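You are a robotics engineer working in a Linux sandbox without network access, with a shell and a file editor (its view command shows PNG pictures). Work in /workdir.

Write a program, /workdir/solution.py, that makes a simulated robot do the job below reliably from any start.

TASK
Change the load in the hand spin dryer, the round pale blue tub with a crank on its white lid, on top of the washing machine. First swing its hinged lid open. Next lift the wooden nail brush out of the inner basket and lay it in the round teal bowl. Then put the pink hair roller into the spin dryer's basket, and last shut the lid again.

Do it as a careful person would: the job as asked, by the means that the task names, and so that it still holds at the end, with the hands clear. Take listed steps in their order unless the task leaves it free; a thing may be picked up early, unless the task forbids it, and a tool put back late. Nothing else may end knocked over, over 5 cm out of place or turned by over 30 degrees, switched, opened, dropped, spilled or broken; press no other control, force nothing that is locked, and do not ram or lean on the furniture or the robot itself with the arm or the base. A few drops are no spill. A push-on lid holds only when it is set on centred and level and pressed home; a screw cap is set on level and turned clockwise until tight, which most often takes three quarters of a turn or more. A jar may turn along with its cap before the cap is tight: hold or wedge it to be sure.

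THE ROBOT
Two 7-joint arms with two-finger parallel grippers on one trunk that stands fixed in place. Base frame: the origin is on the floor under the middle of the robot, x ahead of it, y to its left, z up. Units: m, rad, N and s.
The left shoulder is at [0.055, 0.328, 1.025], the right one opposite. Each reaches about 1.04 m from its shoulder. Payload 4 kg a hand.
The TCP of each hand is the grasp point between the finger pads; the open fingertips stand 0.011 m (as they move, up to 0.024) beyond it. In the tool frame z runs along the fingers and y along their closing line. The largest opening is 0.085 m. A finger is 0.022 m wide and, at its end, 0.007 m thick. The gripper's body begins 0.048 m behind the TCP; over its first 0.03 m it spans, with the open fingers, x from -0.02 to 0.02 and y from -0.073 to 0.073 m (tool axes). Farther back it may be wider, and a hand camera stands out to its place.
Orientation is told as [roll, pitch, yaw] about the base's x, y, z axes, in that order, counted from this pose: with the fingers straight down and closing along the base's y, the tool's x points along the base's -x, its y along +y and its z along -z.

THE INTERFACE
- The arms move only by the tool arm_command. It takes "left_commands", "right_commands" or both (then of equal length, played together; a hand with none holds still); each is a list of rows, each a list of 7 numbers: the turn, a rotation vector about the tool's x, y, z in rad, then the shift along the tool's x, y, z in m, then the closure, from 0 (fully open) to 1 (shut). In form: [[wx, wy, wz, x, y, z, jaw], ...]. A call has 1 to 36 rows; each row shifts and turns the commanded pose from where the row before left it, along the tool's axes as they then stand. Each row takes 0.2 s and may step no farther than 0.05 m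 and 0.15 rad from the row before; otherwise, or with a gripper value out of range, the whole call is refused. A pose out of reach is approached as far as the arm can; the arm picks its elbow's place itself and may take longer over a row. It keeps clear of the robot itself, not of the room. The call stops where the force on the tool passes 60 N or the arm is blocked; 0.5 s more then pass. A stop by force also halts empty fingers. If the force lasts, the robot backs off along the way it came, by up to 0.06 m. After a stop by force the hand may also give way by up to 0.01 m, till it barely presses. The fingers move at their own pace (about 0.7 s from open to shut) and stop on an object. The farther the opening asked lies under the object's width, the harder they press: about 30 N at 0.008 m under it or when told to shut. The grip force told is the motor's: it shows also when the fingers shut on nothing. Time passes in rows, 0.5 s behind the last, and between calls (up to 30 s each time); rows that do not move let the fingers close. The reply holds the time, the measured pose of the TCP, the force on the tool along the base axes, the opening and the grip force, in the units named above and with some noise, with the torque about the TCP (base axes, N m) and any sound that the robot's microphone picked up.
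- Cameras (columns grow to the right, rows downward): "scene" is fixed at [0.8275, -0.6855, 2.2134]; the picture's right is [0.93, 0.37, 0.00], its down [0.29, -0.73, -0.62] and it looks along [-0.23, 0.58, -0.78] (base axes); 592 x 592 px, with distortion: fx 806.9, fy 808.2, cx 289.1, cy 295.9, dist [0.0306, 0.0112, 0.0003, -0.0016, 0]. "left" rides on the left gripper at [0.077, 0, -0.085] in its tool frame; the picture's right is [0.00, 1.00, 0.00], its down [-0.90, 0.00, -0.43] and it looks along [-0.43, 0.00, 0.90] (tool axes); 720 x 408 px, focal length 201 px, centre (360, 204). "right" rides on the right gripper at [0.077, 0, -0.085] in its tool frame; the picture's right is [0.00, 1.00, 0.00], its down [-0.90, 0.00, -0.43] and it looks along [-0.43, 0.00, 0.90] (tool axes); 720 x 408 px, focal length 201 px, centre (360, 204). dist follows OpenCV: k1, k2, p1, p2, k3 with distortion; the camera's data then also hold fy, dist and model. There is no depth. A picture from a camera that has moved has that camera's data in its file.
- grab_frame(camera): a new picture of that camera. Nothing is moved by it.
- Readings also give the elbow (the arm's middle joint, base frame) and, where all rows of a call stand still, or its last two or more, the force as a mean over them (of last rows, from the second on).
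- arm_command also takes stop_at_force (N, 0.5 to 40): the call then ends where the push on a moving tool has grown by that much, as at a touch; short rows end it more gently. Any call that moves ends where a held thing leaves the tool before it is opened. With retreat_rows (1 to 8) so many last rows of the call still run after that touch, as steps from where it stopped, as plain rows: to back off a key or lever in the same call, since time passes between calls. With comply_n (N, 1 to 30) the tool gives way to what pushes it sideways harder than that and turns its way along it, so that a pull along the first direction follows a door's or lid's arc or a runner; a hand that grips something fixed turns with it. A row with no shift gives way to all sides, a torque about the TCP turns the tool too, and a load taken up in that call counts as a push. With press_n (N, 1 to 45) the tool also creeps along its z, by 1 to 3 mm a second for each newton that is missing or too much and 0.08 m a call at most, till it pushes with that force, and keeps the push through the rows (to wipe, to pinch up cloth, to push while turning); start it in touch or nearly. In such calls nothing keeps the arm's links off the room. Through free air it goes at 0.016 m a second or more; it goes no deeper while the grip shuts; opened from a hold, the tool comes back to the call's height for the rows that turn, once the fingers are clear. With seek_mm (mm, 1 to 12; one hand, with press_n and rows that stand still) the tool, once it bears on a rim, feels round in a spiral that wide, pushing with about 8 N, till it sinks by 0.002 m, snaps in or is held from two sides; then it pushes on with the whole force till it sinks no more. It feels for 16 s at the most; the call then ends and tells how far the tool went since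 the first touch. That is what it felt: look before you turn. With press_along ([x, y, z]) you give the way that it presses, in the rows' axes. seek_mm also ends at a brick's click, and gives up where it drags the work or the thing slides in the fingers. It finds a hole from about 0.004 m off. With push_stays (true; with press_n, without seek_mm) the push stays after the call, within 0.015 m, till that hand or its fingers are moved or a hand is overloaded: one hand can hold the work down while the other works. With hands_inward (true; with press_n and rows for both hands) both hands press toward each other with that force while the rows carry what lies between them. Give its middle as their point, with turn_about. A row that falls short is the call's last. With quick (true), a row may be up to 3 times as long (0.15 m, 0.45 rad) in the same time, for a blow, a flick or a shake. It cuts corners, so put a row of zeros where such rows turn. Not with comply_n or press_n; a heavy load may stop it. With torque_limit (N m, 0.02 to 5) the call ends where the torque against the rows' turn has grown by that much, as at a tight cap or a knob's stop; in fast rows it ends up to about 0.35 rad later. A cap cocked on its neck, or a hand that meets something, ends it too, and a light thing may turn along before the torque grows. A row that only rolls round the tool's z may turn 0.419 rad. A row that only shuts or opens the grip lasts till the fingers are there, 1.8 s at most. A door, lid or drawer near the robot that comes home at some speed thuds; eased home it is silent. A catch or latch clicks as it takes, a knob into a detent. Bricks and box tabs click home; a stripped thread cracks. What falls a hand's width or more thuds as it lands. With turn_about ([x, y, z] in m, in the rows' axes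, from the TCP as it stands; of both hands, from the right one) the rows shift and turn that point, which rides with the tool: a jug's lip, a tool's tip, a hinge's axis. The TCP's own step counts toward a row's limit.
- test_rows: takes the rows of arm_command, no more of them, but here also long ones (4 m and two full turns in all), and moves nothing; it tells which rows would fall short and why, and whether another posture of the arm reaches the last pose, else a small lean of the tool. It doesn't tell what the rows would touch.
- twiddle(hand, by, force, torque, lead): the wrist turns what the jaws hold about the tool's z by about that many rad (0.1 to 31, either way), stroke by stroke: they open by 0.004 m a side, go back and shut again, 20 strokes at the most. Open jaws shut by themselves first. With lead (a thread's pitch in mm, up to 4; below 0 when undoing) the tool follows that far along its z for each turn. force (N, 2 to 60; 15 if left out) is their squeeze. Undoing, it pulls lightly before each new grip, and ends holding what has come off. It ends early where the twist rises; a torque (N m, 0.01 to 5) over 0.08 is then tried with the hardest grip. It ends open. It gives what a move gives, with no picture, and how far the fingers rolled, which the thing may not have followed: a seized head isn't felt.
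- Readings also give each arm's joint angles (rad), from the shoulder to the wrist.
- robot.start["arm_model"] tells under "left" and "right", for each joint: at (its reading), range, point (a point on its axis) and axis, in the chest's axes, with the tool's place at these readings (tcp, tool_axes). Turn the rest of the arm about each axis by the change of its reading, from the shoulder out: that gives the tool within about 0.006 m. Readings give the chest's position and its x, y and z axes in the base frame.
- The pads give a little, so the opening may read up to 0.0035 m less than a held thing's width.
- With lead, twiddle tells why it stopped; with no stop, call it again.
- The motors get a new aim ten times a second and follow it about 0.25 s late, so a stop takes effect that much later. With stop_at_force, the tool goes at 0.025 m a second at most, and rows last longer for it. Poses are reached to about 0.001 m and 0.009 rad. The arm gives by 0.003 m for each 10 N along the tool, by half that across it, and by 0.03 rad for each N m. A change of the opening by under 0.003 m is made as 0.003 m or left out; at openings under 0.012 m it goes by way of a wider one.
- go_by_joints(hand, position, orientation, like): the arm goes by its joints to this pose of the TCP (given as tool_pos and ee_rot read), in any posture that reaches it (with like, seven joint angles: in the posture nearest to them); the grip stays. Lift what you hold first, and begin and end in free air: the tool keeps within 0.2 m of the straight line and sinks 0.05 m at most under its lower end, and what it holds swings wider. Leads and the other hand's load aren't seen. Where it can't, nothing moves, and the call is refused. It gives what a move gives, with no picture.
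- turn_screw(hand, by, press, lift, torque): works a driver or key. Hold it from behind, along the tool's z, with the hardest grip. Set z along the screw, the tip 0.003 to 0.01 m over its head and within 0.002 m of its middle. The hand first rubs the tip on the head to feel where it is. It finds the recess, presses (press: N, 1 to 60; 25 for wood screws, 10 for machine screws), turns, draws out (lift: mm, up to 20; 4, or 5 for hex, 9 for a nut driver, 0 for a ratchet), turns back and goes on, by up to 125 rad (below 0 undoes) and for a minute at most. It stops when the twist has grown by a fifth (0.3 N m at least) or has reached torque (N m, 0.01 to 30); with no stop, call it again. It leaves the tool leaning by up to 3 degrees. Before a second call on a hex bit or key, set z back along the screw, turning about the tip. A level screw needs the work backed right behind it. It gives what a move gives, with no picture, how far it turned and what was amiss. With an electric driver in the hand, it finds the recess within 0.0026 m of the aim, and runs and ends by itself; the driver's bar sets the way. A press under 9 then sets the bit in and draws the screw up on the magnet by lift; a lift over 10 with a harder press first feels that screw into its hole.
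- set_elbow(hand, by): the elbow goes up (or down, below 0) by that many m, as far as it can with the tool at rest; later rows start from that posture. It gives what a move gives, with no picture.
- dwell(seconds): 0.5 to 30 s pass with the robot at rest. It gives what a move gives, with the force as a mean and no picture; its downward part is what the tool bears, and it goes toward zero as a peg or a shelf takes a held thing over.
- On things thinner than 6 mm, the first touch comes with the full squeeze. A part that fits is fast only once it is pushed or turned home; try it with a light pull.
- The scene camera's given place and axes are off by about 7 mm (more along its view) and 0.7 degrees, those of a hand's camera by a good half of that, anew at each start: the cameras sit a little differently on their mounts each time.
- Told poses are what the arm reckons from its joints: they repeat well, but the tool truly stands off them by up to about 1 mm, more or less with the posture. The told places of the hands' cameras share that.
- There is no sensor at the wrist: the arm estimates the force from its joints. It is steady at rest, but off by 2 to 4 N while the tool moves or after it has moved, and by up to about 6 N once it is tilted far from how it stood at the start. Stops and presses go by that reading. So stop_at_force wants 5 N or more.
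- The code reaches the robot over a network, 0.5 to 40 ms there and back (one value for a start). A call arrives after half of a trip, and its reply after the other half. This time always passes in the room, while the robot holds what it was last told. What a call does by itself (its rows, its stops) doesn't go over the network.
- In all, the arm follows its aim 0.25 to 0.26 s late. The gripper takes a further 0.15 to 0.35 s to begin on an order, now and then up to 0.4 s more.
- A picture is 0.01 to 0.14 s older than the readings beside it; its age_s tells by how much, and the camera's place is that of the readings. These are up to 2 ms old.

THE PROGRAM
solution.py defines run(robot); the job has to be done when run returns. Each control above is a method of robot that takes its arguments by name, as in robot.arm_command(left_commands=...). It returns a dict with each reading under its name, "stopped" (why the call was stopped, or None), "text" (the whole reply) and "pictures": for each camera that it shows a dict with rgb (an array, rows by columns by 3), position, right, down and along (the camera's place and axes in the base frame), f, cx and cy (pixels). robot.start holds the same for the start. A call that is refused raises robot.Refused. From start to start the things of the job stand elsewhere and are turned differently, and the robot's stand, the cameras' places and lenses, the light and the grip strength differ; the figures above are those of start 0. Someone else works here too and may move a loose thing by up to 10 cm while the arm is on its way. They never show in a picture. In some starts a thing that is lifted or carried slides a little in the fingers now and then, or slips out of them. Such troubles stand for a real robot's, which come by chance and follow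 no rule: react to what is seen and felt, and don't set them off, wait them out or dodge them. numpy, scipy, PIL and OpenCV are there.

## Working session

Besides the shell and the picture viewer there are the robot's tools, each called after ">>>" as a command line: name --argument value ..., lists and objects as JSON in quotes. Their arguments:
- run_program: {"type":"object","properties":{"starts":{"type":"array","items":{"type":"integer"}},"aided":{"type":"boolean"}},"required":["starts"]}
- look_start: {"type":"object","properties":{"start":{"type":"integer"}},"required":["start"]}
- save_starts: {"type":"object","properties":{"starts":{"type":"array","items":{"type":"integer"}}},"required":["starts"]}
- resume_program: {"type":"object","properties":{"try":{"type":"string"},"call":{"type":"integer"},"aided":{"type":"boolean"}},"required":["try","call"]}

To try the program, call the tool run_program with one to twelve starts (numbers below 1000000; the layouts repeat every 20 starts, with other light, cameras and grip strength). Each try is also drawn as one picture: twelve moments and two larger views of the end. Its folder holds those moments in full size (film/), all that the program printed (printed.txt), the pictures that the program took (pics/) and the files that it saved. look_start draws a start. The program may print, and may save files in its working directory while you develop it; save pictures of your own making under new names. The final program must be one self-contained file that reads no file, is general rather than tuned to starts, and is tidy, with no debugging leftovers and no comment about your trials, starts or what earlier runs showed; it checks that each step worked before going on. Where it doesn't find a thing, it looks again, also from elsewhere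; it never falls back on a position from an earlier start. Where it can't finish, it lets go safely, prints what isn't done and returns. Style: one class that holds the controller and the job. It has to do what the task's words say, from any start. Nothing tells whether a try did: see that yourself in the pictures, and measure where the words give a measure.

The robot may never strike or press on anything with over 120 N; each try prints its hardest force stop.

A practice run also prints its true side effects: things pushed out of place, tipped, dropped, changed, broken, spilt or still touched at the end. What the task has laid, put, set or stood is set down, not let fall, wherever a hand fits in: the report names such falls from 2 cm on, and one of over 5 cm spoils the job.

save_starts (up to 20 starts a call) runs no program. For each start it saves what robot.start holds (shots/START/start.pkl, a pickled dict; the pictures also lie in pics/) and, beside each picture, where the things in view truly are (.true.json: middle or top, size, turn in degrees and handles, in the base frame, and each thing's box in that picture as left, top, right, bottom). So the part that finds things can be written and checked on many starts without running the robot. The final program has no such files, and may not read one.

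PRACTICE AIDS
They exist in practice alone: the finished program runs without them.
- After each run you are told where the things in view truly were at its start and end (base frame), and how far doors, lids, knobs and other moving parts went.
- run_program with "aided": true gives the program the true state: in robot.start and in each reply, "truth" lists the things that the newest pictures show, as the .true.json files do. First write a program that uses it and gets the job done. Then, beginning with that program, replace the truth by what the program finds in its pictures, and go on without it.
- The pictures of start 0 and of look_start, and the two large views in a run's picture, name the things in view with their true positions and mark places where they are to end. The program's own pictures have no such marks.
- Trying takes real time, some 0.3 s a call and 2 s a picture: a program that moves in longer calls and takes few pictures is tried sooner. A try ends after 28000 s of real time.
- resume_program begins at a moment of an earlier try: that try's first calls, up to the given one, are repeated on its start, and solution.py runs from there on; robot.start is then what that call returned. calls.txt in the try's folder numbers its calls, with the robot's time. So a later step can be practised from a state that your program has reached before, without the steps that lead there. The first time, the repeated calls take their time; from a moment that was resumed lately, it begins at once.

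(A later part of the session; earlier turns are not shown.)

View /workdir/dev/m.png

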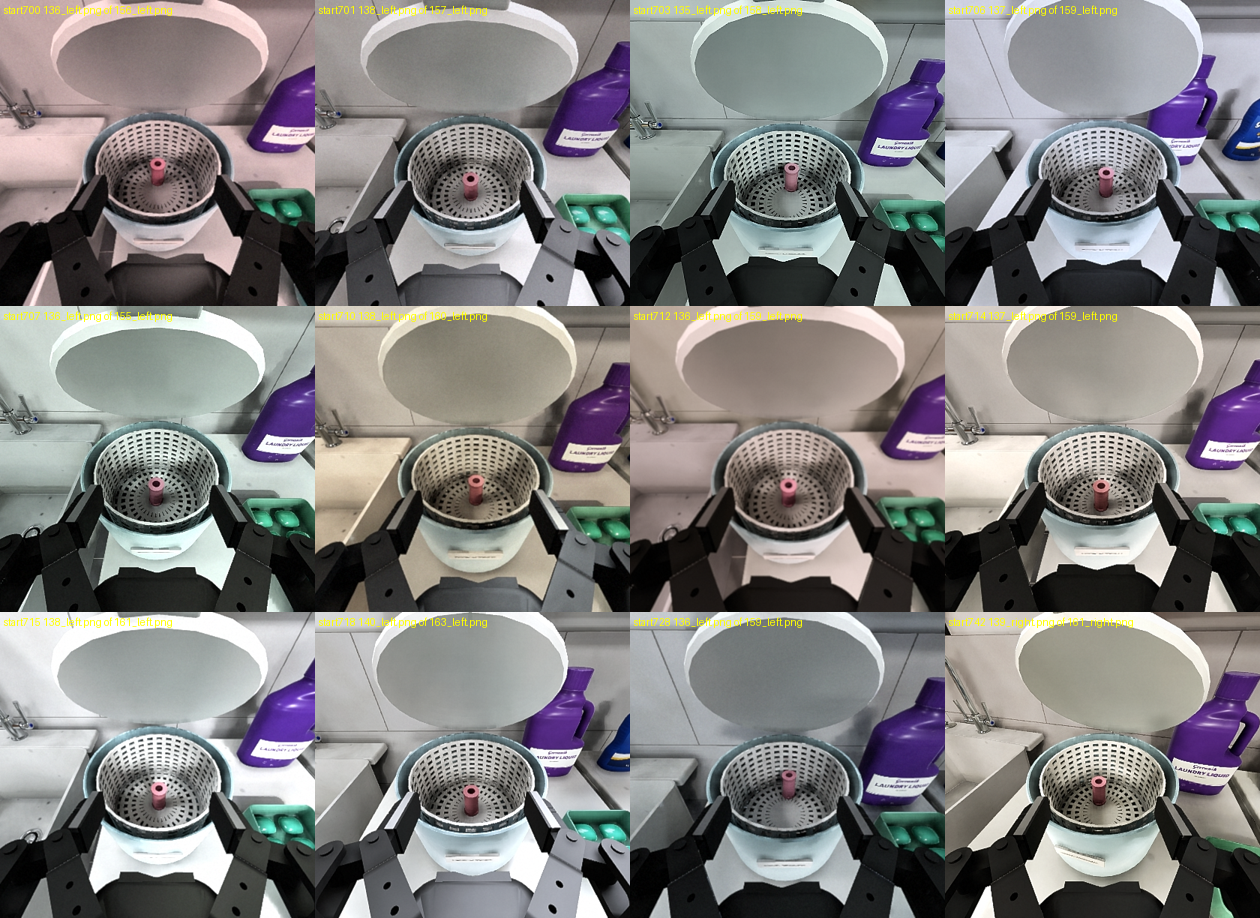

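>>> run_program --starts '[503,14,8231,15772,24113,39024,47665,58106,66947,73388,81459,92896]'

```text
start 503: the program ran to its end; ended at 293 s after 153 calls; force stops 0; side effects: none; picture: runs/041_start503/film.png
truly, at the start (base frame, m): hand spin dryer lid middle [0.778, 0.192, 1.019], turned to -0.0 degrees (shut 0.0, open 100.0); mixing bowl middle [0.587, -0.088, 0.871], turned 0.0 degrees; hair roller middle [0.627, 0.178, 0.873], turned 20.0 degrees; spin dryer crank middle [0.744, 0.192, 1.043], turned to 0.0 degrees (shut 0.0, open 360.0); tumble dryer water tank middle [0.581, -0.392, 0.759], slid to 0.0 (shut 0.0, open 0.2); face cloth middle [0.682, -0.44, 0.847], its own corners [[0.627, -0.551, 0.844], [0.631, -0.551, 0.851], [0.632, -0.331, 0.85], [0.628, -0.331, 0.844]], 53% lying open; washing machine soap drawer middle [0.608, 0.235, 0.761], slid to 0.0 (shut 0.0, open 0.2)
truly, at the end (base frame, m): hand spin dryer lid middle [0.775, 0.192, 1.019], turned to -0.0 degrees (shut 0.0, open 100.0); nail brush middle [0.587, -0.086, 0.86], turned -40.0 degrees; mixing bowl middle [0.586, -0.088, 0.871], turned 0.0 degrees; spin dryer crank middle [0.74, 0.192, 1.043], turned to -0.0 degrees (shut 0.0, open 360.0); tumble dryer water tank middle [0.581, -0.392, 0.759], slid to 0.0 (shut 0.0, open 0.2); face cloth middle [0.682, -0.44, 0.847], its own corners [[0.627, -0.551, 0.844], [0.631, -0.551, 0.851], [0.632, -0.331, 0.85], [0.628, -0.331, 0.844]], 53% lying open; hand spin dryer middle [0.775, 0.192, 0.926], turned -90.0 degrees
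truly, parts that move: hand spin dryer lid turns from 0 (shut) to 100 (open) degrees: -0 at the start, -0 to 93.9 on the way, -0 at the end; spin dryer crank turns from 0 (shut) to 360 (open) degrees: 0 at the start, 0 to 0 on the way, -0 at the end; tumble dryer water tank slides from 0 (shut) to 200 (open) mm: 0 at the start, 0 to 0 on the way, 0 at the end; washing machine soap drawer slides from 0 (shut) to 200 (open) mm: 0 at the start, 0 to 0 on the way, 0 at the end; washing machine program dial turns from 0 (shut) to 315 (open) degrees: -0 at the start, -0 to -0 on the way, -0 at the end; spin dryer basket turns from 0 (shut) to 360 (open) degrees: -0 at the start, -0 to 0.1 on the way, 0.1 at the end; spin dryer basket turns from 0 (shut) to 360 (open) degrees: -0 at the start, -0 to 0.1 on the way, 0.1 at the end; washing machine power button slides from 0 (shut) to 2 (open) mm: -0 at the start, -0 to -0 on the way, -0 at the end
Done: open the lid.
Trying again: the nail brush slipped out of the fingers.
Done: lay the nail brush in the bowl.
Done: put the hair roller into the basket.
Done: shut the lid.

start 14: the program ran to its end; ended at 267 s after 145 calls; force stops 0; side effects: none; picture: runs/041_start14/film.png
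truly, at the start (base frame, m): hand spin dryer lid middle [0.768, 0.239, 1.023], turned to -0.0 degrees (shut 0.0, open 100.0); mixing bowl middle [0.588, -0.049, 0.875], turned 2.0 degrees; hair roller middle [0.597, 0.147, 0.877], turned 44.0 degrees; spin dryer crank middle [0.734, 0.238, 1.047], turned to 0.0 degrees (shut 0.0, open 360.0); tumble dryer water tank middle [0.596, -0.395, 0.763], slid to 0.0 (shut 0.0, open 0.2); washing machine soap drawer middle [0.598, 0.233, 0.764], slid to 0.0 (shut 0.0, open 0.2); face cloth middle [0.699, -0.439, 0.85], its own corners [[0.648, -0.553, 0.848], [0.653, -0.552, 0.855], [0.645, -0.332, 0.854], [0.641, -0.333, 0.848]], 53% lying open
truly, at the end (base frame, m): hand spin dryer lid middle [0.76, 0.238, 1.023], turned to -0.0 degrees (shut 0.0, open 100.0); nail brush middle [0.585, -0.048, 0.864], turned -36.0 degrees; mixing bowl middle [0.588, -0.049, 0.875], turned 2.0 degrees; spin dryer crank middle [0.725, 0.237, 1.047], turned to 0.0 degrees (shut 0.0, open 360.0); hand spin dryer middle [0.76, 0.238, 0.93], turned -87.0 degrees; tumble dryer water tank middle [0.596, -0.395, 0.763], slid to 0.0 (shut 0.0, open 0.2); face cloth middle [0.699, -0.439, 0.85], its own corners [[0.648, -0.553, 0.848], [0.653, -0.552, 0.855], [0.645, -0.332, 0.854], [0.641, -0.333, 0.848]], 53% lying open
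truly, parts that move: hand spin dryer lid turns from 0 (shut) to 100 (open) degrees: -0 at the start, -0 to 94 on the way, -0 at the end; spin dryer crank turns from 0 (shut) to 360 (open) degrees: 0 at the start, 0 to 0 on the way, 0 at the end; tumble dryer water tank slides from 0 (shut) to 200 (open) mm: 0 at the start, 0 to 0 on the way, 0 at the end; washing machine soap drawer slides from 0 (shut) to 200 (open) mm: 0 at the start, 0 to 0 on the way, 0 at the end; washing machine program dial turns from 0 (shut) to 315 (open) degrees: -0 at the start, -0 to -0 on the way, -0 at the end; washing machine power button slides from 0 (shut) to 2 (open) mm: -0 at the start, -0 to -0 on the way, -0 at the end; spin dryer basket turns from 0 (shut) to 360 (open) degrees: -0 at the start, -0 to 0.2 on the way, 0 at the end; spin dryer basket turns from 0 (shut) to 360 (open) degrees: -0 at the start, -0 to -0 on the way, 0 at the end
Done: open the lid.
Trying again: the nail brush seems to have moved.
Done: lay the nail brush in the bowl.
Done: put the hair roller into the basket.
Done: shut the lid.

start 8231: the program ran to its end; ended at 251 s after 134 calls; force stops 0; side effects: none; picture: runs/041_start8231/film.png
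truly, at the start (base frame, m): hand spin dryer lid middle [0.744, 0.125, 1.03], turned to -0.0 degrees (shut 0.0, open 100.0); mixing bowl middle [0.558, -0.16, 0.882], turned 1.0 degrees; hair roller middle [0.574, 0.067, 0.884], turned -15.0 degrees; spin dryer crank middle [0.709, 0.124, 1.054], turned to 0.0 degrees (shut 0.0, open 360.0); face cloth middle [0.659, -0.43, 0.857], its own corners [[0.607, -0.542, 0.855], [0.611, -0.542, 0.861], [0.607, -0.322, 0.86], [0.603, -0.322, 0.855]], 53% lying open; tumble dryer water tank middle [0.557, -0.384, 0.77], slid to 0.0 (shut 0.0, open 0.2); washing machine soap drawer middle [0.57, 0.244, 0.771], slid to 0.0 (shut 0.0, open 0.2); laundry capsule middle [0.671, -0.177, 0.866], turned -89.0 degrees; tumble dryer program dial middle [0.479, -0.569, 0.778], turned to -0.0 degrees (shut 0.0, open 315.0)
truly, at the end (base frame, m): hand spin dryer lid middle [0.741, 0.126, 1.03], turned to -0.0 degrees (shut 0.0, open 100.0); nail brush middle [0.557, -0.161, 0.871], turned -45.0 degrees; mixing bowl middle [0.558, -0.16, 0.882], turned 1.0 degrees; spin dryer crank middle [0.707, 0.125, 1.054], turned to 0.0 degrees (shut 0.0, open 360.0); face cloth middle [0.659, -0.43, 0.857], its own corners [[0.607, -0.542, 0.855], [0.611, -0.542, 0.861], [0.607, -0.322, 0.86], [0.603, -0.322, 0.855]], 53% lying open; tumble dryer water tank middle [0.557, -0.384, 0.77], slid to 0.0 (shut 0.0, open 0.2); hand spin dryer middle [0.742, 0.126, 0.937], turned -88.0 degrees; laundry capsule middle [0.671, -0.177, 0.866], turned -89.0 degrees; tumble dryer program dial middle [0.479, -0.569, 0.778], turned to -0.0 degrees (shut 0.0, open 315.0)
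truly, parts that move: hand spin dryer lid turns from 0 (shut) to 100 (open) degrees: -0 at the start, -0 to 93.9 on the way, -0 at the end; spin dryer crank turns from 0 (shut) to 360 (open) degrees: 0 at the start, 0 to 0 on the way, 0 at the end; tumble dryer water tank slides from 0 (shut) to 200 (open) mm: 0 at the start, 0 to 0 on the way, 0 at the end; washing machine soap drawer slides from 0 (shut) to 200 (open) mm: 0 at the start, 0 to 0 on the way, 0 at the end; tumble dryer program dial turns from 0 (shut) to 315 (open) degrees: -0 at the start, -0 to -0 on the way, -0 at the end; washing machine program dial turns from 0 (shut) to 315 (open) degrees: -0 at the start, -0 to -0 on the way, -0 at the end; spin dryer basket turns from 0 (shut) to 360 (open) degrees: -0 at the start, -0 to -0 on the way, -0 at the end; spin dryer basket turns from 0 (shut) to 360 (open) degrees: -0 at the start, -0 to 0.3 on the way, 0.2 at the end
Done: open the lid.
Done: lay the nail brush in the bowl.
Done: put the hair roller into the basket.
Done: shut the lid.

start 15772: the program ran to its end; ended at 301 s after 161 calls; force stops 0; side effects: none; picture: runs/041_start15772/film.png
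truly, at the start (base frame, m): hand spin dryer lid middle [0.781, 0.279, 1.036], turned to -0.0 degrees (shut 0.0, open 100.0); mixing bowl middle [0.595, -0.005, 0.888], turned 1.0 degrees; hair roller middle [0.615, 0.188, 0.89], turned 67.0 degrees; spin dryer crank middle [0.747, 0.279, 1.06], turned to 0.0 degrees (shut 0.0, open 360.0); tumble dryer water tank middle [0.596, -0.38, 0.776], slid to 0.0 (shut 0.0, open 0.2); face cloth middle [0.699, -0.426, 0.863], its own corners [[0.645, -0.538, 0.861], [0.65, -0.538, 0.867], [0.647, -0.318, 0.866], [0.642, -0.318, 0.861]], 53% lying open; washing machine soap drawer middle [0.611, 0.248, 0.777], slid to 0.0 (shut 0.0, open 0.2); tumble dryer program dial middle [0.518, -0.565, 0.784], turned to -0.0 degrees (shut 0.0, open 315.0)
truly, at the end (base frame, m): hand spin dryer lid middle [0.779, 0.278, 1.036], turned to -0.0 degrees (shut 0.0, open 100.0); nail brush middle [0.595, -0.003, 0.877], turned -31.0 degrees; mixing bowl middle [0.595, -0.005, 0.888], turned 1.0 degrees; spin dryer crank middle [0.745, 0.278, 1.06], turned to -0.0 degrees (shut 0.0, open 360.0); tumble dryer water tank middle [0.596, -0.38, 0.776], slid to 0.0 (shut 0.0, open 0.2); face cloth middle [0.699, -0.426, 0.863], its own corners [[0.645, -0.538, 0.861], [0.65, -0.538, 0.867], [0.647, -0.318, 0.866], [0.642, -0.318, 0.861]], 53% lying open; hand spin dryer middle [0.78, 0.278, 0.943], turned -89.0 degrees; tumble dryer program dial middle [0.518, -0.565, 0.784], turned to -0.0 degrees (shut 0.0, open 315.0)
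truly, parts that move: hand spin dryer lid turns from 0 (shut) to 100 (open) degrees: -0 at the start, -0 to 94.2 on the way, -0 at the end; spin dryer crank turns from 0 (shut) to 360 (open) degrees: 0 at the start, 0 to 0 on the way, -0 at the end; tumble dryer water tank slides from 0 (shut) to 200 (open) mm: 0 at the start, 0 to 0 on the way, 0 at the end; washing machine soap drawer slides from 0 (shut) to 200 (open) mm: 0 at the start, 0 to 0 on the way, 0 at the end; tumble dryer program dial turns from 0 (shut) to 315 (open) degrees: -0 at the start, -0 to -0 on the way, -0 at the end; washing machine program dial turns from 0 (shut) to 315 (open) degrees: -0 at the start, -0 to -0 on the way, -0 at the end; spin dryer basket turns from 0 (shut) to 360 (open) degrees: -0 at the start, -0.9 to 3.3 on the way, 3.3 at the end; spin dryer basket turns from 0 (shut) to 360 (open) degrees: -0 at the start, -0 to 3.2 on the way, 3.2 at the end
Done: open the lid.
Trying again: the nail brush seems to have moved.
Trying again: there is no clear way for the hand.
Trying again: there is no clear way for the hand.
Trying again: there is no clear way for the hand.
Done: lay the nail brush in the bowl.
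Trying again: the hand was stopped on its way down to the spin dryer.
Done: put the hair roller into the basket.
Done: shut the lid.

start 24113: the program ran to its end; ended at 263 s after 135 calls; force stops 0; side effects: none; picture: runs/041_start24113/film.png
truly, at the start (base frame, m): hand spin dryer lid middle [0.863, 0.091, 1.032], turned to -0.0 degrees (shut 0.0, open 100.0); mixing bowl middle [0.637, -0.106, 0.884], turned 173.0 degrees; hair roller middle [0.533, -0.099, 0.886], turned -17.0 degrees; face cloth middle [0.623, -0.467, 0.86], its own corners [[0.556, -0.572, 0.857], [0.561, -0.572, 0.864], [0.585, -0.354, 0.863], [0.581, -0.353, 0.857]], 53% lying open; tumble dryer water tank middle [0.527, -0.409, 0.773], slid to 0.0 (shut 0.0, open 0.2); washing machine start button middle [0.492, -0.218, 0.765], slid to -0.0 (shut 0.0, open 0.002); tumble dryer program dial middle [0.427, -0.583, 0.781], turned to -0.0 degrees (shut 0.0, open 315.0); washing machine soap drawer middle [0.619, 0.212, 0.774], slid to 0.0 (shut 0.0, open 0.2)
truly, at the end (base frame, m): hand spin dryer lid middle [0.86, 0.091, 1.032], turned to -0.0 degrees (shut 0.0, open 100.0); nail brush middle [0.635, -0.107, 0.874], turned 24.0 degrees; mixing bowl middle [0.637, -0.106, 0.884], turned 173.0 degrees; face cloth middle [0.623, -0.467, 0.86], its own corners [[0.556, -0.572, 0.857], [0.561, -0.572, 0.864], [0.585, -0.354, 0.863], [0.581, -0.353, 0.857]], 53% lying open; tumble dryer water tank middle [0.527, -0.409, 0.773], slid to 0.0 (shut 0.0, open 0.2); spin dryer crank middle [0.825, 0.094, 1.057], turned to 0.0 degrees (shut 0.0, open 360.0); tumble dryer program dial middle [0.427, -0.583, 0.781], turned to -0.0 degrees (shut 0.0, open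 315.0)
truly, parts that move: hand spin dryer lid turns from 0 (shut) to 100 (open) degrees: -0 at the start, -0 to 94.1 on the way, -0 at the end; tumble dryer water tank slides from 0 (shut) to 200 (open) mm: 0 at the start, 0 to 0 on the way, 0 at the end; washing machine start button slides from 0 (shut) to 2 (open) mm: -0 at the start, -0 to -0 on the way, -0 at the end; tumble dryer program dial turns from 0 (shut) to 315 (open) degrees: -0 at the start, -0 to -0 on the way, -0 at the end; washing machine soap drawer slides from 0 (shut) to 200 (open) mm: 0 at the start, 0 to 0 on the way, 0 at the end; spin dryer crank turns from 0 (shut) to 360 (open) degrees: 0 at the start, 0 to 0 on the way, 0 at the end; washing machine program dial turns from 0 (shut) to 315 (open) degrees: -0 at the start, -0 to -0 on the way, -0 at the end; spin dryer basket turns from 0 (shut) to 360 (open) degrees: -0 at the start, -0 to 0.5 on the way, 0.3 at the end
Done: open the lid.
Done: lay the nail brush in the bowl.
Done: put the hair roller into the basket.
Done: shut the lid.

start 39024: the program ran to its end; ended at 267 s after 135 calls; force stops 0; side effects: none; picture: runs/041_start39024/film.png
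truly, at the start (base frame, m): hand spin dryer lid middle [0.8, 0.247, 1.021], turned to -0.0 degrees (shut 0.0, open 100.0); mixing bowl middle [0.588, -0.047, 0.873], turned 75.0 degrees; hair roller middle [0.634, 0.168, 0.875], turned -83.0 degrees; spin dryer crank middle [0.766, 0.245, 1.045], turned to 0.0 degrees (shut 0.0, open 360.0); tumble dryer program dial middle [0.519, -0.487, 0.77], turned to -0.0 degrees (shut 0.0, open 315.0); washing machine soap drawer middle [0.579, 0.329, 0.763], slid to 0.0 (shut 0.0, open 0.2); face cloth middle [0.694, -0.341, 0.849], its own corners [[0.645, -0.455, 0.846], [0.649, -0.454, 0.853], [0.638, -0.235, 0.852], [0.633, -0.236, 0.846]], 53% lying open; washing machine program dial middle [0.499, 0.143, 0.77], turned to -0.0 degrees (shut 0.0, open 315.0); tumble dryer water tank middle [0.59, -0.299, 0.761], slid to 0.0 (shut 0.0, open 0.2)
truly, at the end (base frame, m): hand spin dryer lid middle [0.796, 0.245, 1.021], turned to -0.0 degrees (shut 0.0, open 100.0); nail brush middle [0.587, -0.046, 0.862], turned -35.0 degrees; mixing bowl middle [0.588, -0.047, 0.873], turned 75.0 degrees; spin dryer crank middle [0.761, 0.243, 1.045], turned to 0.0 degrees (shut 0.0, open 360.0); tumble dryer program dial middle [0.519, -0.487, 0.77], turned to -0.0 degrees (shut 0.0, open 315.0); face cloth middle [0.694, -0.341, 0.849], its own corners [[0.645, -0.455, 0.846], [0.649, -0.454, 0.853], [0.638, -0.235, 0.852], [0.633, -0.236, 0.846]], 53% lying open; tumble dryer water tank middle [0.59, -0.299, 0.761], slid to 0.0 (shut 0.0, open 0.2)
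truly, parts that move: hand spin dryer lid turns from 0 (shut) to 100 (open) degrees: -0 at the start, -0 to 94.1 on the way, -0 at the end; spin dryer crank turns from 0 (shut) to 360 (open) degrees: 0 at the start, 0 to 0 on the way, 0 at the end; tumble dryer program dial turns from 0 (shut) to 315 (open) degrees: -0 at the start, -0 to -0 on the way, -0 at the end; washing machine soap drawer slides from 0 (shut) to 200 (open) mm: 0 at the start, 0 to 0 on the way, 0 at the end; washing machine program dial turns from 0 (shut) to 315 (open) degrees: -0 at the start, -0 to -0 on the way, -0 at the end; tumble dryer water tank slides from 0 (shut) to 200 (open) mm: 0 at the start, 0 to 0 on the way, 0 at the end; spin dryer basket turns from 0 (shut) to 360 (open) degrees: 0 at the start, -0.2 to 0.1 on the way, 0.1 at the end; spin dryer basket turns from 0 (shut) to 360 (open) degrees: 0 at the start, -0.2 to 0 on the way, -0.2 at the end
Done: open the lid.
Done: lay the nail brush in the bowl.
Done: put the hair roller into the basket.
Done: shut the lid.

start 47665: the program ran to its end; ended at 269 s after 134 calls; force stops 0; side effects: none; picture: runs/041_start47665/film.png
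truly, at the start (base frame, m): hand spin dryer lid middle [0.772, 0.244, 1.03], turned to -0.0 degrees (shut 0.0, open 100.0); mixing bowl middle [0.574, -0.033, 0.882], turned -1.0 degrees; hair roller middle [0.645, 0.08, 0.884], turned -62.0 degrees; spin dryer crank middle [0.737, 0.244, 1.054], turned to 0.0 degrees (shut 0.0, open 360.0); face cloth middle [0.662, -0.419, 0.857], its own corners [[0.604, -0.53, 0.855], [0.608, -0.529, 0.861], [0.614, -0.309, 0.86], [0.61, -0.31, 0.855]], 53% lying open; tumble dryer water tank middle [0.561, -0.369, 0.77], slid to 0.0 (shut 0.0, open 0.2); tumble dryer program dial middle [0.476, -0.551, 0.778], turned to -0.0 degrees (shut 0.0, open 315.0); washing machine soap drawer middle [0.601, 0.257, 0.771], slid to 0.0 (shut 0.0, open 0.2)
truly, at the end (base frame, m): hand spin dryer lid middle [0.768, 0.246, 1.03], turned to -0.0 degrees (shut 0.0, open 100.0); nail brush middle [0.574, -0.03, 0.871], turned -34.0 degrees; mixing bowl middle [0.574, -0.033, 0.882], turned -1.0 degrees; spin dryer crank middle [0.734, 0.247, 1.054], turned to -0.0 degrees (shut 0.0, open 360.0); face cloth middle [0.662, -0.419, 0.857], its own corners [[0.604, -0.53, 0.855], [0.608, -0.529, 0.861], [0.614, -0.309, 0.86], [0.61, -0.31, 0.855]], 53% lying open; tumble dryer water tank middle [0.561, -0.369, 0.77], slid to 0.0 (shut 0.0, open 0.2); tumble dryer program dial middle [0.476, -0.551, 0.778], turned to -0.0 degrees (shut 0.0, open 315.0); hand spin dryer middle [0.768, 0.246, 0.937], turned -91.0 degrees
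truly, parts that move: hand spin dryer lid turns from 0 (shut) to 100 (open) degrees: -0 at the start, -0 to 95 on the way, -0 at the end; spin dryer crank turns from 0 (shut) to 360 (open) degrees: 0 at the start, 0 to 0 on the way, -0 at the end; tumble dryer water tank slides from 0 (shut) to 200 (open) mm: 0 at the start, 0 to 0 on the way, 0 at the end; tumble dryer program dial turns from 0 (shut) to 315 (open) degrees: -0 at the start, -0 to -0 on the way, -0 at the end; washing machine soap drawer slides from 0 (shut) to 200 (open) mm: 0 at the start, 0 to 0 on the way, 0 at the end; washing machine program dial turns from 0 (shut) to 315 (open) degrees: -0 at the start, -0 to -0 on the way, -0 at the end; spin dryer basket turns from 0 (shut) to 360 (open) degrees: -0 at the start, -3.5 to -0 on the way, -3.4 at the end; spin dryer basket turns from 0 (shut) to 360 (open) degrees: -0 at the start, -3.5 to -0 on the way, -3.4 at the end
Done: open the lid.
Done: lay the nail brush in the bowl.
Done: put the hair roller into the basket.
Done: shut the lid.

start 58106: the program ran to its end; ended at 276 s after 147 calls; force stops 0; side effects: none; picture: runs/041_start58106/film.png
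truly, at the start (base frame, m): hand spin dryer lid middle [0.791, 0.167, 1.027], turned to -0.0 degrees (shut 0.0, open 100.0); mixing bowl middle [0.619, -0.127, 0.879], turned 4.0 degrees; hair roller middle [0.578, 0.138, 0.881], turned 154.0 degrees; spin dryer crank middle [0.756, 0.164, 1.051], turned to 0.0 degrees (shut 0.0, open 360.0); washing machine soap drawer middle [0.609, 0.31, 0.768], slid to 0.0 (shut 0.0, open 0.2); tumble dryer program dial middle [0.558, -0.506, 0.775], turned to -0.0 degrees (shut 0.0, open 315.0); washing machine program dial middle [0.531, 0.123, 0.775], turned to -0.0 degrees (shut 0.0, open 315.0); tumble dryer water tank middle [0.627, -0.317, 0.767], slid to 0.0 (shut 0.0, open 0.2)
truly, at the end (base frame, m): hand spin dryer lid middle [0.789, 0.167, 1.027], turned to -0.0 degrees (shut 0.0, open 100.0); nail brush middle [0.617, -0.124, 0.868], turned -39.0 degrees; mixing bowl middle [0.619, -0.127, 0.879], turned 4.0 degrees; spin dryer crank middle [0.754, 0.164, 1.051], turned to 0.0 degrees (shut 0.0, open 360.0); tumble dryer program dial middle [0.558, -0.506, 0.775], turned to -0.0 degrees (shut 0.0, open 315.0); tumble dryer water tank middle [0.627, -0.317, 0.767], slid to 0.0 (shut 0.0, open 0.2); hand spin dryer middle [0.789, 0.167, 0.934], turned -86.0 degrees
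truly, parts that move: hand spin dryer lid turns from 0 (shut) to 100 (open) degrees: -0 at the start, -0 to 94.1 on the way, -0 at the end; spin dryer crank turns from 0 (shut) to 360 (open) degrees: 0 at the start, 0 to 0 on the way, 0 at the end; washing machine soap drawer slides from 0 (shut) to 200 (open) mm: 0 at the start, 0 to 0 on the way, 0 at the end; tumble dryer program dial turns from 0 (shut) to 315 (open) degrees: -0 at the start, -0 to -0 on the way, -0 at the end; washing machine program dial turns from 0 (shut) to 315 (open) degrees: -0 at the start, -0 to -0 on the way, -0 at the end; tumble dryer water tank slides from 0 (shut) to 200 (open) mm: 0 at the start, 0 to 0 on the way, 0 at the end; spin dryer basket turns from 0 (shut) to 360 (open) degrees: -0 at the start, -0 to -0 on the way, -0 at the end; spin dryer basket turns from 0 (shut) to 360 (open) degrees: -0 at the start, -0.8 to -0 on the way, -0.6 at the end
Done: open the lid.
Trying again: the nail brush seems to have moved.
Done: lay the nail brush in the bowl.
Done: put the hair roller into the basket.
Done: shut the lid.

start 66947: the program ran to its end; ended at 253 s after 130 calls; force stops 0; side effects: none; picture: runs/041_start66947/film.png
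truly, at the start (base frame, m): hand spin dryer lid middle [0.737, 0.292, 1.033], turned to -0.0 degrees (shut 0.0, open 100.0); mixing bowl middle [0.56, 0.002, 0.885], turned 3.0 degrees; hair roller middle [0.555, -0.105, 0.887], turned 75.0 degrees; spin dryer crank middle [0.703, 0.29, 1.057], turned to 0.0 degrees (shut 0.0, open 360.0); tumble dryer water tank middle [0.572, -0.354, 0.773], slid to 0.0 (shut 0.0, open 0.2); washing machine soap drawer middle [0.567, 0.274, 0.775], slid to 0.0 (shut 0.0, open 0.2); face cloth middle [0.676, -0.397, 0.861], its own corners [[0.626, -0.511, 0.858], [0.63, -0.51, 0.865], [0.621, -0.29, 0.864], [0.616, -0.291, 0.858]], 53% lying open; tumble dryer program dial middle [0.499, -0.541, 0.782], turned to -0.0 degrees (shut 0.0, open 315.0); hand spin dryer middle [0.738, 0.292, 0.94], turned -87.0 degrees; washing machine program dial middle [0.486, 0.089, 0.782], turned to -0.0 degrees (shut 0.0, open 315.0)
truly, at the end (base frame, m): hand spin dryer lid middle [0.736, 0.293, 1.033], turned to -0.0 degrees (shut 0.0, open 100.0); nail brush middle [0.559, 0.003, 0.874], turned -33.0 degrees; mixing bowl middle [0.56, 0.002, 0.885], turned 3.0 degrees; spin dryer crank middle [0.701, 0.291, 1.057], turned to 0.0 degrees (shut 0.0, open 360.0); hand spin dryer middle [0.736, 0.293, 0.94], turned -87.0 degrees; tumble dryer water tank middle [0.572, -0.354, 0.773], slid to 0.0 (shut 0.0, open 0.2); face cloth middle [0.676, -0.397, 0.861], its own corners [[0.626, -0.511, 0.858], [0.63, -0.51, 0.865], [0.621, -0.29, 0.864], [0.616, -0.291, 0.858]], 53% lying open; tumble dryer program dial middle [0.499, -0.541, 0.782], turned to -0.0 degrees (shut 0.0, open 315.0); laundry capsule middle [0.67, 0.048, 0.869], turned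 -87.0 degrees
truly, parts that move: hand spin dryer lid turns from 0 (shut) to 100 (open) degrees: -0 at the start, -0 to 95.4 on the way, -0 at the end; spin dryer crank turns from 0 (shut) to 360 (open) degrees: 0 at the start, 0 to 0 on the way, 0 at the end; tumble dryer water tank slides from 0 (shut) to 200 (open) mm: 0 at the start, 0 to 0 on the way, 0 at the end; washing machine soap drawer slides from 0 (shut) to 200 (open) mm: 0 at the start, 0 to 0 on the way, 0 at the end; tumble dryer program dial turns from 0 (shut) to 315 (open) degrees: -0 at the start, -0 to -0 on the way, -0 at the end; washing machine program dial turns from 0 (shut) to 315 (open) degrees: -0 at the start, -0 to -0 on the way, -0 at the end; spin dryer basket turns from 0 (shut) to 360 (open) degrees: -0 at the start, -0 to 0.5 on the way, 0.4 at the end; spin dryer basket turns from 0 (shut) to 360 (open) degrees: -0 at the start, -0 to 0.4 on the way, 0.4 at the end
Done: open the lid.
Done: lay the nail brush in the bowl.
Done: put the hair roller into the basket.
Done: shut the lid.

start 73388: the program ran to its end; ended at 264 s after 134 calls; force stops 0; side effects: none; picture: runs/041_start73388/film.png
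truly, at the start (base frame, m): hand spin dryer lid middle [0.901, 0.216, 1.029], turned to -0.0 degrees (shut 0.0, open 100.0); mixing bowl middle [0.681, -0.088, 0.881], turned -140.0 degrees; hair roller middle [0.671, 0.048, 0.882], turned 153.0 degrees; tumble dryer program dial middle [0.556, -0.519, 0.777], turned to -0.0 degrees (shut 0.0, open 315.0); washing machine soap drawer middle [0.623, 0.296, 0.77], slid to 0.0 (shut 0.0, open 0.2); tumble dryer water tank middle [0.629, -0.332, 0.769], slid to 0.0 (shut 0.0, open 0.2)
truly, at the end (base frame, m): hand spin dryer lid middle [0.897, 0.214, 1.029], turned to -0.0 degrees (shut 0.0, open 100.0); nail brush middle [0.682, -0.089, 0.87], turned -94.0 degrees; mixing bowl middle [0.681, -0.088, 0.881], turned -140.0 degrees; spin dryer crank middle [0.863, 0.212, 1.053], turned to 0.0 degrees (shut 0.0, open 360.0); tumble dryer program dial middle [0.556, -0.519, 0.777], turned to -0.0 degrees (shut 0.0, open 315.0); tumble dryer water tank middle [0.629, -0.332, 0.769], slid to 0.0 (shut 0.0, open 0.2)
truly, parts that move: hand spin dryer lid turns from 0 (shut) to 100 (open) degrees: -0 at the start, -0 to 93.9 on the way, -0 at the end; tumble dryer program dial turns from 0 (shut) to 315 (open) degrees: -0 at the start, -0 to -0 on the way, -0 at the end; washing machine soap drawer slides from 0 (shut) to 200 (open) mm: 0 at the start, 0 to 0 on the way, 0 at the end; tumble dryer water tank slides from 0 (shut) to 200 (open) mm: 0 at the start, 0 to 0 on the way, 0 at the end; spin dryer crank turns from 0 (shut) to 360 (open) degrees: 0 at the start, 0 to 0 on the way, 0 at the end; washing machine program dial turns from 0 (shut) to 315 (open) degrees: -0 at the start, -0 to -0 on the way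, -0 at the end; spin dryer basket turns from 0 (shut) to 360 (open) degrees: -0 at the start, -0 to 2 on the way, 1.4 at the end; spin dryer basket turns from 0 (shut) to 360 (open) degrees: -0 at the start, -0 to 1.4 on the way, 1.4 at the end
Done: open the lid.
Done: lay the nail brush in the bowl.
Done: put the hair roller into the basket.
Done: shut the lid.

start 81459: the program ran to its end; ended at 264 s after 135 calls; force stops 0; side effects: none; picture: runs/041_start81459/film.png
truly, at the start (base frame, m): hand spin dryer lid middle [0.767, 0.204, 1.032], turned to -0.0 degrees (shut 0.0, open 100.0); mixing bowl middle [0.581, -0.081, 0.884], turned 1.0 degrees; hair roller middle [0.554, 0.166, 0.886], turned 167.0 degrees; spin dryer crank middle [0.733, 0.203, 1.057], turned to 0.0 degrees (shut 0.0, open 360.0); tumble dryer water tank middle [0.582, -0.401, 0.773], slid to 0.0 (shut 0.0, open 0.2); face cloth middle [0.684, -0.447, 0.86], its own corners [[0.631, -0.56, 0.857], [0.635, -0.559, 0.864], [0.632, -0.339, 0.863], [0.628, -0.34, 0.857]], 53% lying open; washing machine soap drawer middle [0.596, 0.226, 0.774], slid to 0.0 (shut 0.0, open 0.2); tumble dryer program dial middle [0.504, -0.587, 0.781], turned to -0.0 degrees (shut 0.0, open 315.0)
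truly, at the end (base frame, m): hand spin dryer lid middle [0.763, 0.204, 1.032], turned to -0.0 degrees (shut 0.0, open 100.0); nail brush middle [0.582, -0.079, 0.874], turned -39.0 degrees; mixing bowl middle [0.581, -0.081, 0.884], turned 1.0 degrees; spin dryer crank middle [0.728, 0.203, 1.057], turned to -0.0 degrees (shut 0.0, open 360.0); tumble dryer water tank middle [0.582, -0.401, 0.773], slid to 0.0 (shut 0.0, open 0.2); hand spin dryer middle [0.763, 0.204, 0.939], turned -89.0 degrees; face cloth middle [0.684, -0.447, 0.86], its own corners [[0.631, -0.56, 0.857], [0.635, -0.559, 0.864], [0.632, -0.339, 0.863], [0.628, -0.34, 0.857]], 53% lying open; tumble dryer program dial middle [0.504, -0.587, 0.781], turned to -0.0 degrees (shut 0.0, open 315.0)
truly, parts that move: hand spin dryer lid turns from 0 (shut) to 100 (open) degrees: -0 at the start, -0 to 94 on the way, -0 at the end; spin dryer crank turns from 0 (shut) to 360 (open) degrees: 0 at the start, 0 to 0 on the way, -0 at the end; tumble dryer water tank slides from 0 (shut) to 200 (open) mm: 0 at the start, 0 to 0 on the way, 0 at the end; washing machine soap drawer slides from 0 (shut) to 200 (open) mm: 0 at the start, 0 to 0 on the way, 0 at the end; tumble dryer program dial turns from 0 (shut) to 315 (open) degrees: -0 at the start, -0 to -0 on the way, -0 at the end; washing machine program dial turns from 0 (shut) to 315 (open) degrees: -0 at the start, -0 to -0 on the way, -0 at the end; spin dryer basket turns from 0 (shut) to 360 (open) degrees: -0 at the start, -0 to -0 on the way, -0 at the end; spin dryer basket turns from 0 (shut) to 360 (open) degrees: -0 at the start, -0 to 0.1 on the way, 0 at the end
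Done: open the lid.
Done: lay the nail brush in the bowl.
Done: put the hair roller into the basket.
Done: shut the lid.

start 92896: the program ran to its end; ended at 338 s after 177 calls; force stops 0; side effects: none; picture: runs/041_start92896/film.png
truly, at the start (base frame, m): hand spin dryer lid middle [0.917, 0.104, 1.035], turned to -0.0 degrees (shut 0.0, open 100.0); mixing bowl middle [0.663, -0.038, 0.887], turned 62.0 degrees; hair roller middle [0.794, -0.049, 0.889], turned 3.0 degrees; tumble dryer water tank middle [0.582, -0.403, 0.776], slid to 0.0 (shut 0.0, open 0.2); washing machine start button middle [0.542, -0.213, 0.768], slid to -0.0 (shut 0.0, open 0.002); face cloth middle [0.679, -0.459, 0.863], its own corners [[0.615, -0.566, 0.86], [0.619, -0.566, 0.867], [0.638, -0.347, 0.866], [0.634, -0.347, 0.86]], 53% lying open; tumble dryer program dial middle [0.485, -0.58, 0.784], turned to -0.0 degrees (shut 0.0, open 315.0)
truly, at the end (base frame, m): hand spin dryer lid middle [0.916, 0.106, 1.035], turned to -0.0 degrees (shut 0.0, open 100.0); nail brush middle [0.663, -0.039, 0.877], turned 28.0 degrees; mixing bowl middle [0.663, -0.038, 0.887], turned 62.0 degrees; tumble dryer water tank middle [0.582, -0.403, 0.776], slid to 0.0 (shut 0.0, open 0.2); face cloth middle [0.679, -0.459, 0.863], its own corners [[0.615, -0.566, 0.86], [0.619, -0.566, 0.867], [0.638, -0.347, 0.866], [0.634, -0.347, 0.86]], 53% lying open; tumble dryer program dial middle [0.485, -0.58, 0.784], turned to -0.0 degrees (shut 0.0, open 315.0); spin dryer crank middle [0.881, 0.109, 1.06], turned to -0.0 degrees (shut 0.0, open 360.0)
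truly, parts that move: hand spin dryer lid turns from 0 (shut) to 100 (open) degrees: -0 at the start, -0 to 93.1 on the way, -0 at the end; tumble dryer water tank slides from 0 (shut) to 200 (open) mm: 0 at the start, 0 to 0 on the way, 0 at the end; washing machine start button slides from 0 (shut) to 2 (open) mm: -0 at the start, -0 to -0 on the way, -0 at the end; tumble dryer program dial turns from 0 (shut) to 315 (open) degrees: -0 at the start, -0 to -0 on the way, -0 at the end; spin dryer crank turns from 0 (shut) to 360 (open) degrees: 0 at the start, 0 to 0 on the way, -0 at the end; washing machine program dial turns from 0 (shut) to 315 (open) degrees: -0 at the start, -0 to -0 on the way, -0 at the end; washing machine soap drawer slides from 0 (shut) to 200 (open) mm: 0 at the start, 0 to 0 on the way, 0 at the end; spin dryer basket turns from 0 (shut) to 360 (open) degrees: 0.2 at the start, 0 to 0.2 on the way, 0 at the end
Done: open the lid.
Done: lay the nail brush in the bowl.
Done: put the hair roller into the basket.
Done: shut the lid.
```

```bash
cd /workdir && python dev/chk.py 041; sed -n 28,125p runs/041_start15772/calls.txt | cut -c1-170; ls runs/041_start15772/pics/*.png | wc -l
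```

```text
28 67.1 s arm_command
29 67.1 s grab_frame
30 67.3 s grab_frame
31 72.1 s arm_command
32 72.2 s grab_frame
33 74.0 s arm_command
34 74.0 s grab_frame
35 77.5 s arm_command
36 80.1 s arm_command
37 80.1 s grab_frame
38 82.4 s arm_command
39 84.5 s arm_command
40 85.7 s arm_command
41 89.2 s arm_command
42 89.2 s grab_frame
43 89.4 s grab_frame
44 92.5 s arm_command
45 92.5 s grab_frame
46 94.3 s arm_command
47 94.3 s grab_frame
48 97.8 s arm_command
49 101.1 s arm_command
50 101.1 s grab_frame
51 103.4 s arm_command
52 103.4 s grab_frame
53 105.9 s arm_command
54 106.0 s grab_frame
55 107.7 s arm_command
56 110.8 s arm_command
57 111.7 s arm_command
58 112.6 s arm_command
59 113.6 s arm_command
60 119.0 s arm_command
61 119.0 s grab_frame
62 119.2 s grab_frame
63 120.6 s arm_command
64 120.6 s grab_frame
65 120.7 s grab_frame
66 123.0 s arm_command
67 123.0 s grab_frame
68 123.1 s grab_frame
69 125.5 s arm_command
70 125.5 s grab_frame
71 125.6 s grab_frame
72 130.7 s arm_command
73 131.9 s arm_command
74 133.8 s arm_command
75 135.3 s arm_command
76 136.6 s arm_command
77 136.7 s grab_frame
78 139.9 s arm_command
79 139.9 s grab_frame
80 140.2 s grab_frame
81 143.2 s arm_command
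82 143.2 s grab_frame
83 146.5 s arm_command
84 146.5 s grab_frame
85 150.1 s arm_command
86 153.7 s arm_command
87 153.7 s grab_frame
88 156.1 s arm_command
89 156.1 s grab_frame
90 158.8 s arm_command
91 158.8 s grab_frame
92 160.6 s arm_command
93 162.5 s arm_command
94 166.4 s arm_command
95 166.4 s grab_frame
96 169.4 s arm_command
97 170.5 s arm_command
98 173.7 s arm_command
99 173.7 s grab_frame
100 174.9 s arm_command
101 174.9 s grab_frame
102 179.3 s arm_command
103 179.3 s grab_frame
104 182.7 s arm_command
105 182.7 s grab_frame
106 187.0 s arm_command
107 187.0 s grab_frame
108 192.1 s arm_command
109 193.3 s arm_command
110 196.5 s arm_command
111 197.9 s arm_command
112 199.3 s arm_command
113 199.3 s grab_frame
114 201.3 s arm_command
115 201.3 s grab_frame
116 206.2 s arm_command
117 208.4 s go_by_joints
118 213.4 s arm_command
119 213.4 s grab_frame
120 215.2 s arm_command
121 215.2 s grab_frame
122 218.1 s arm_command
123 220.5 s arm_command
124 220.5 s grab_frame
125 222.2 s arm_command
55
```

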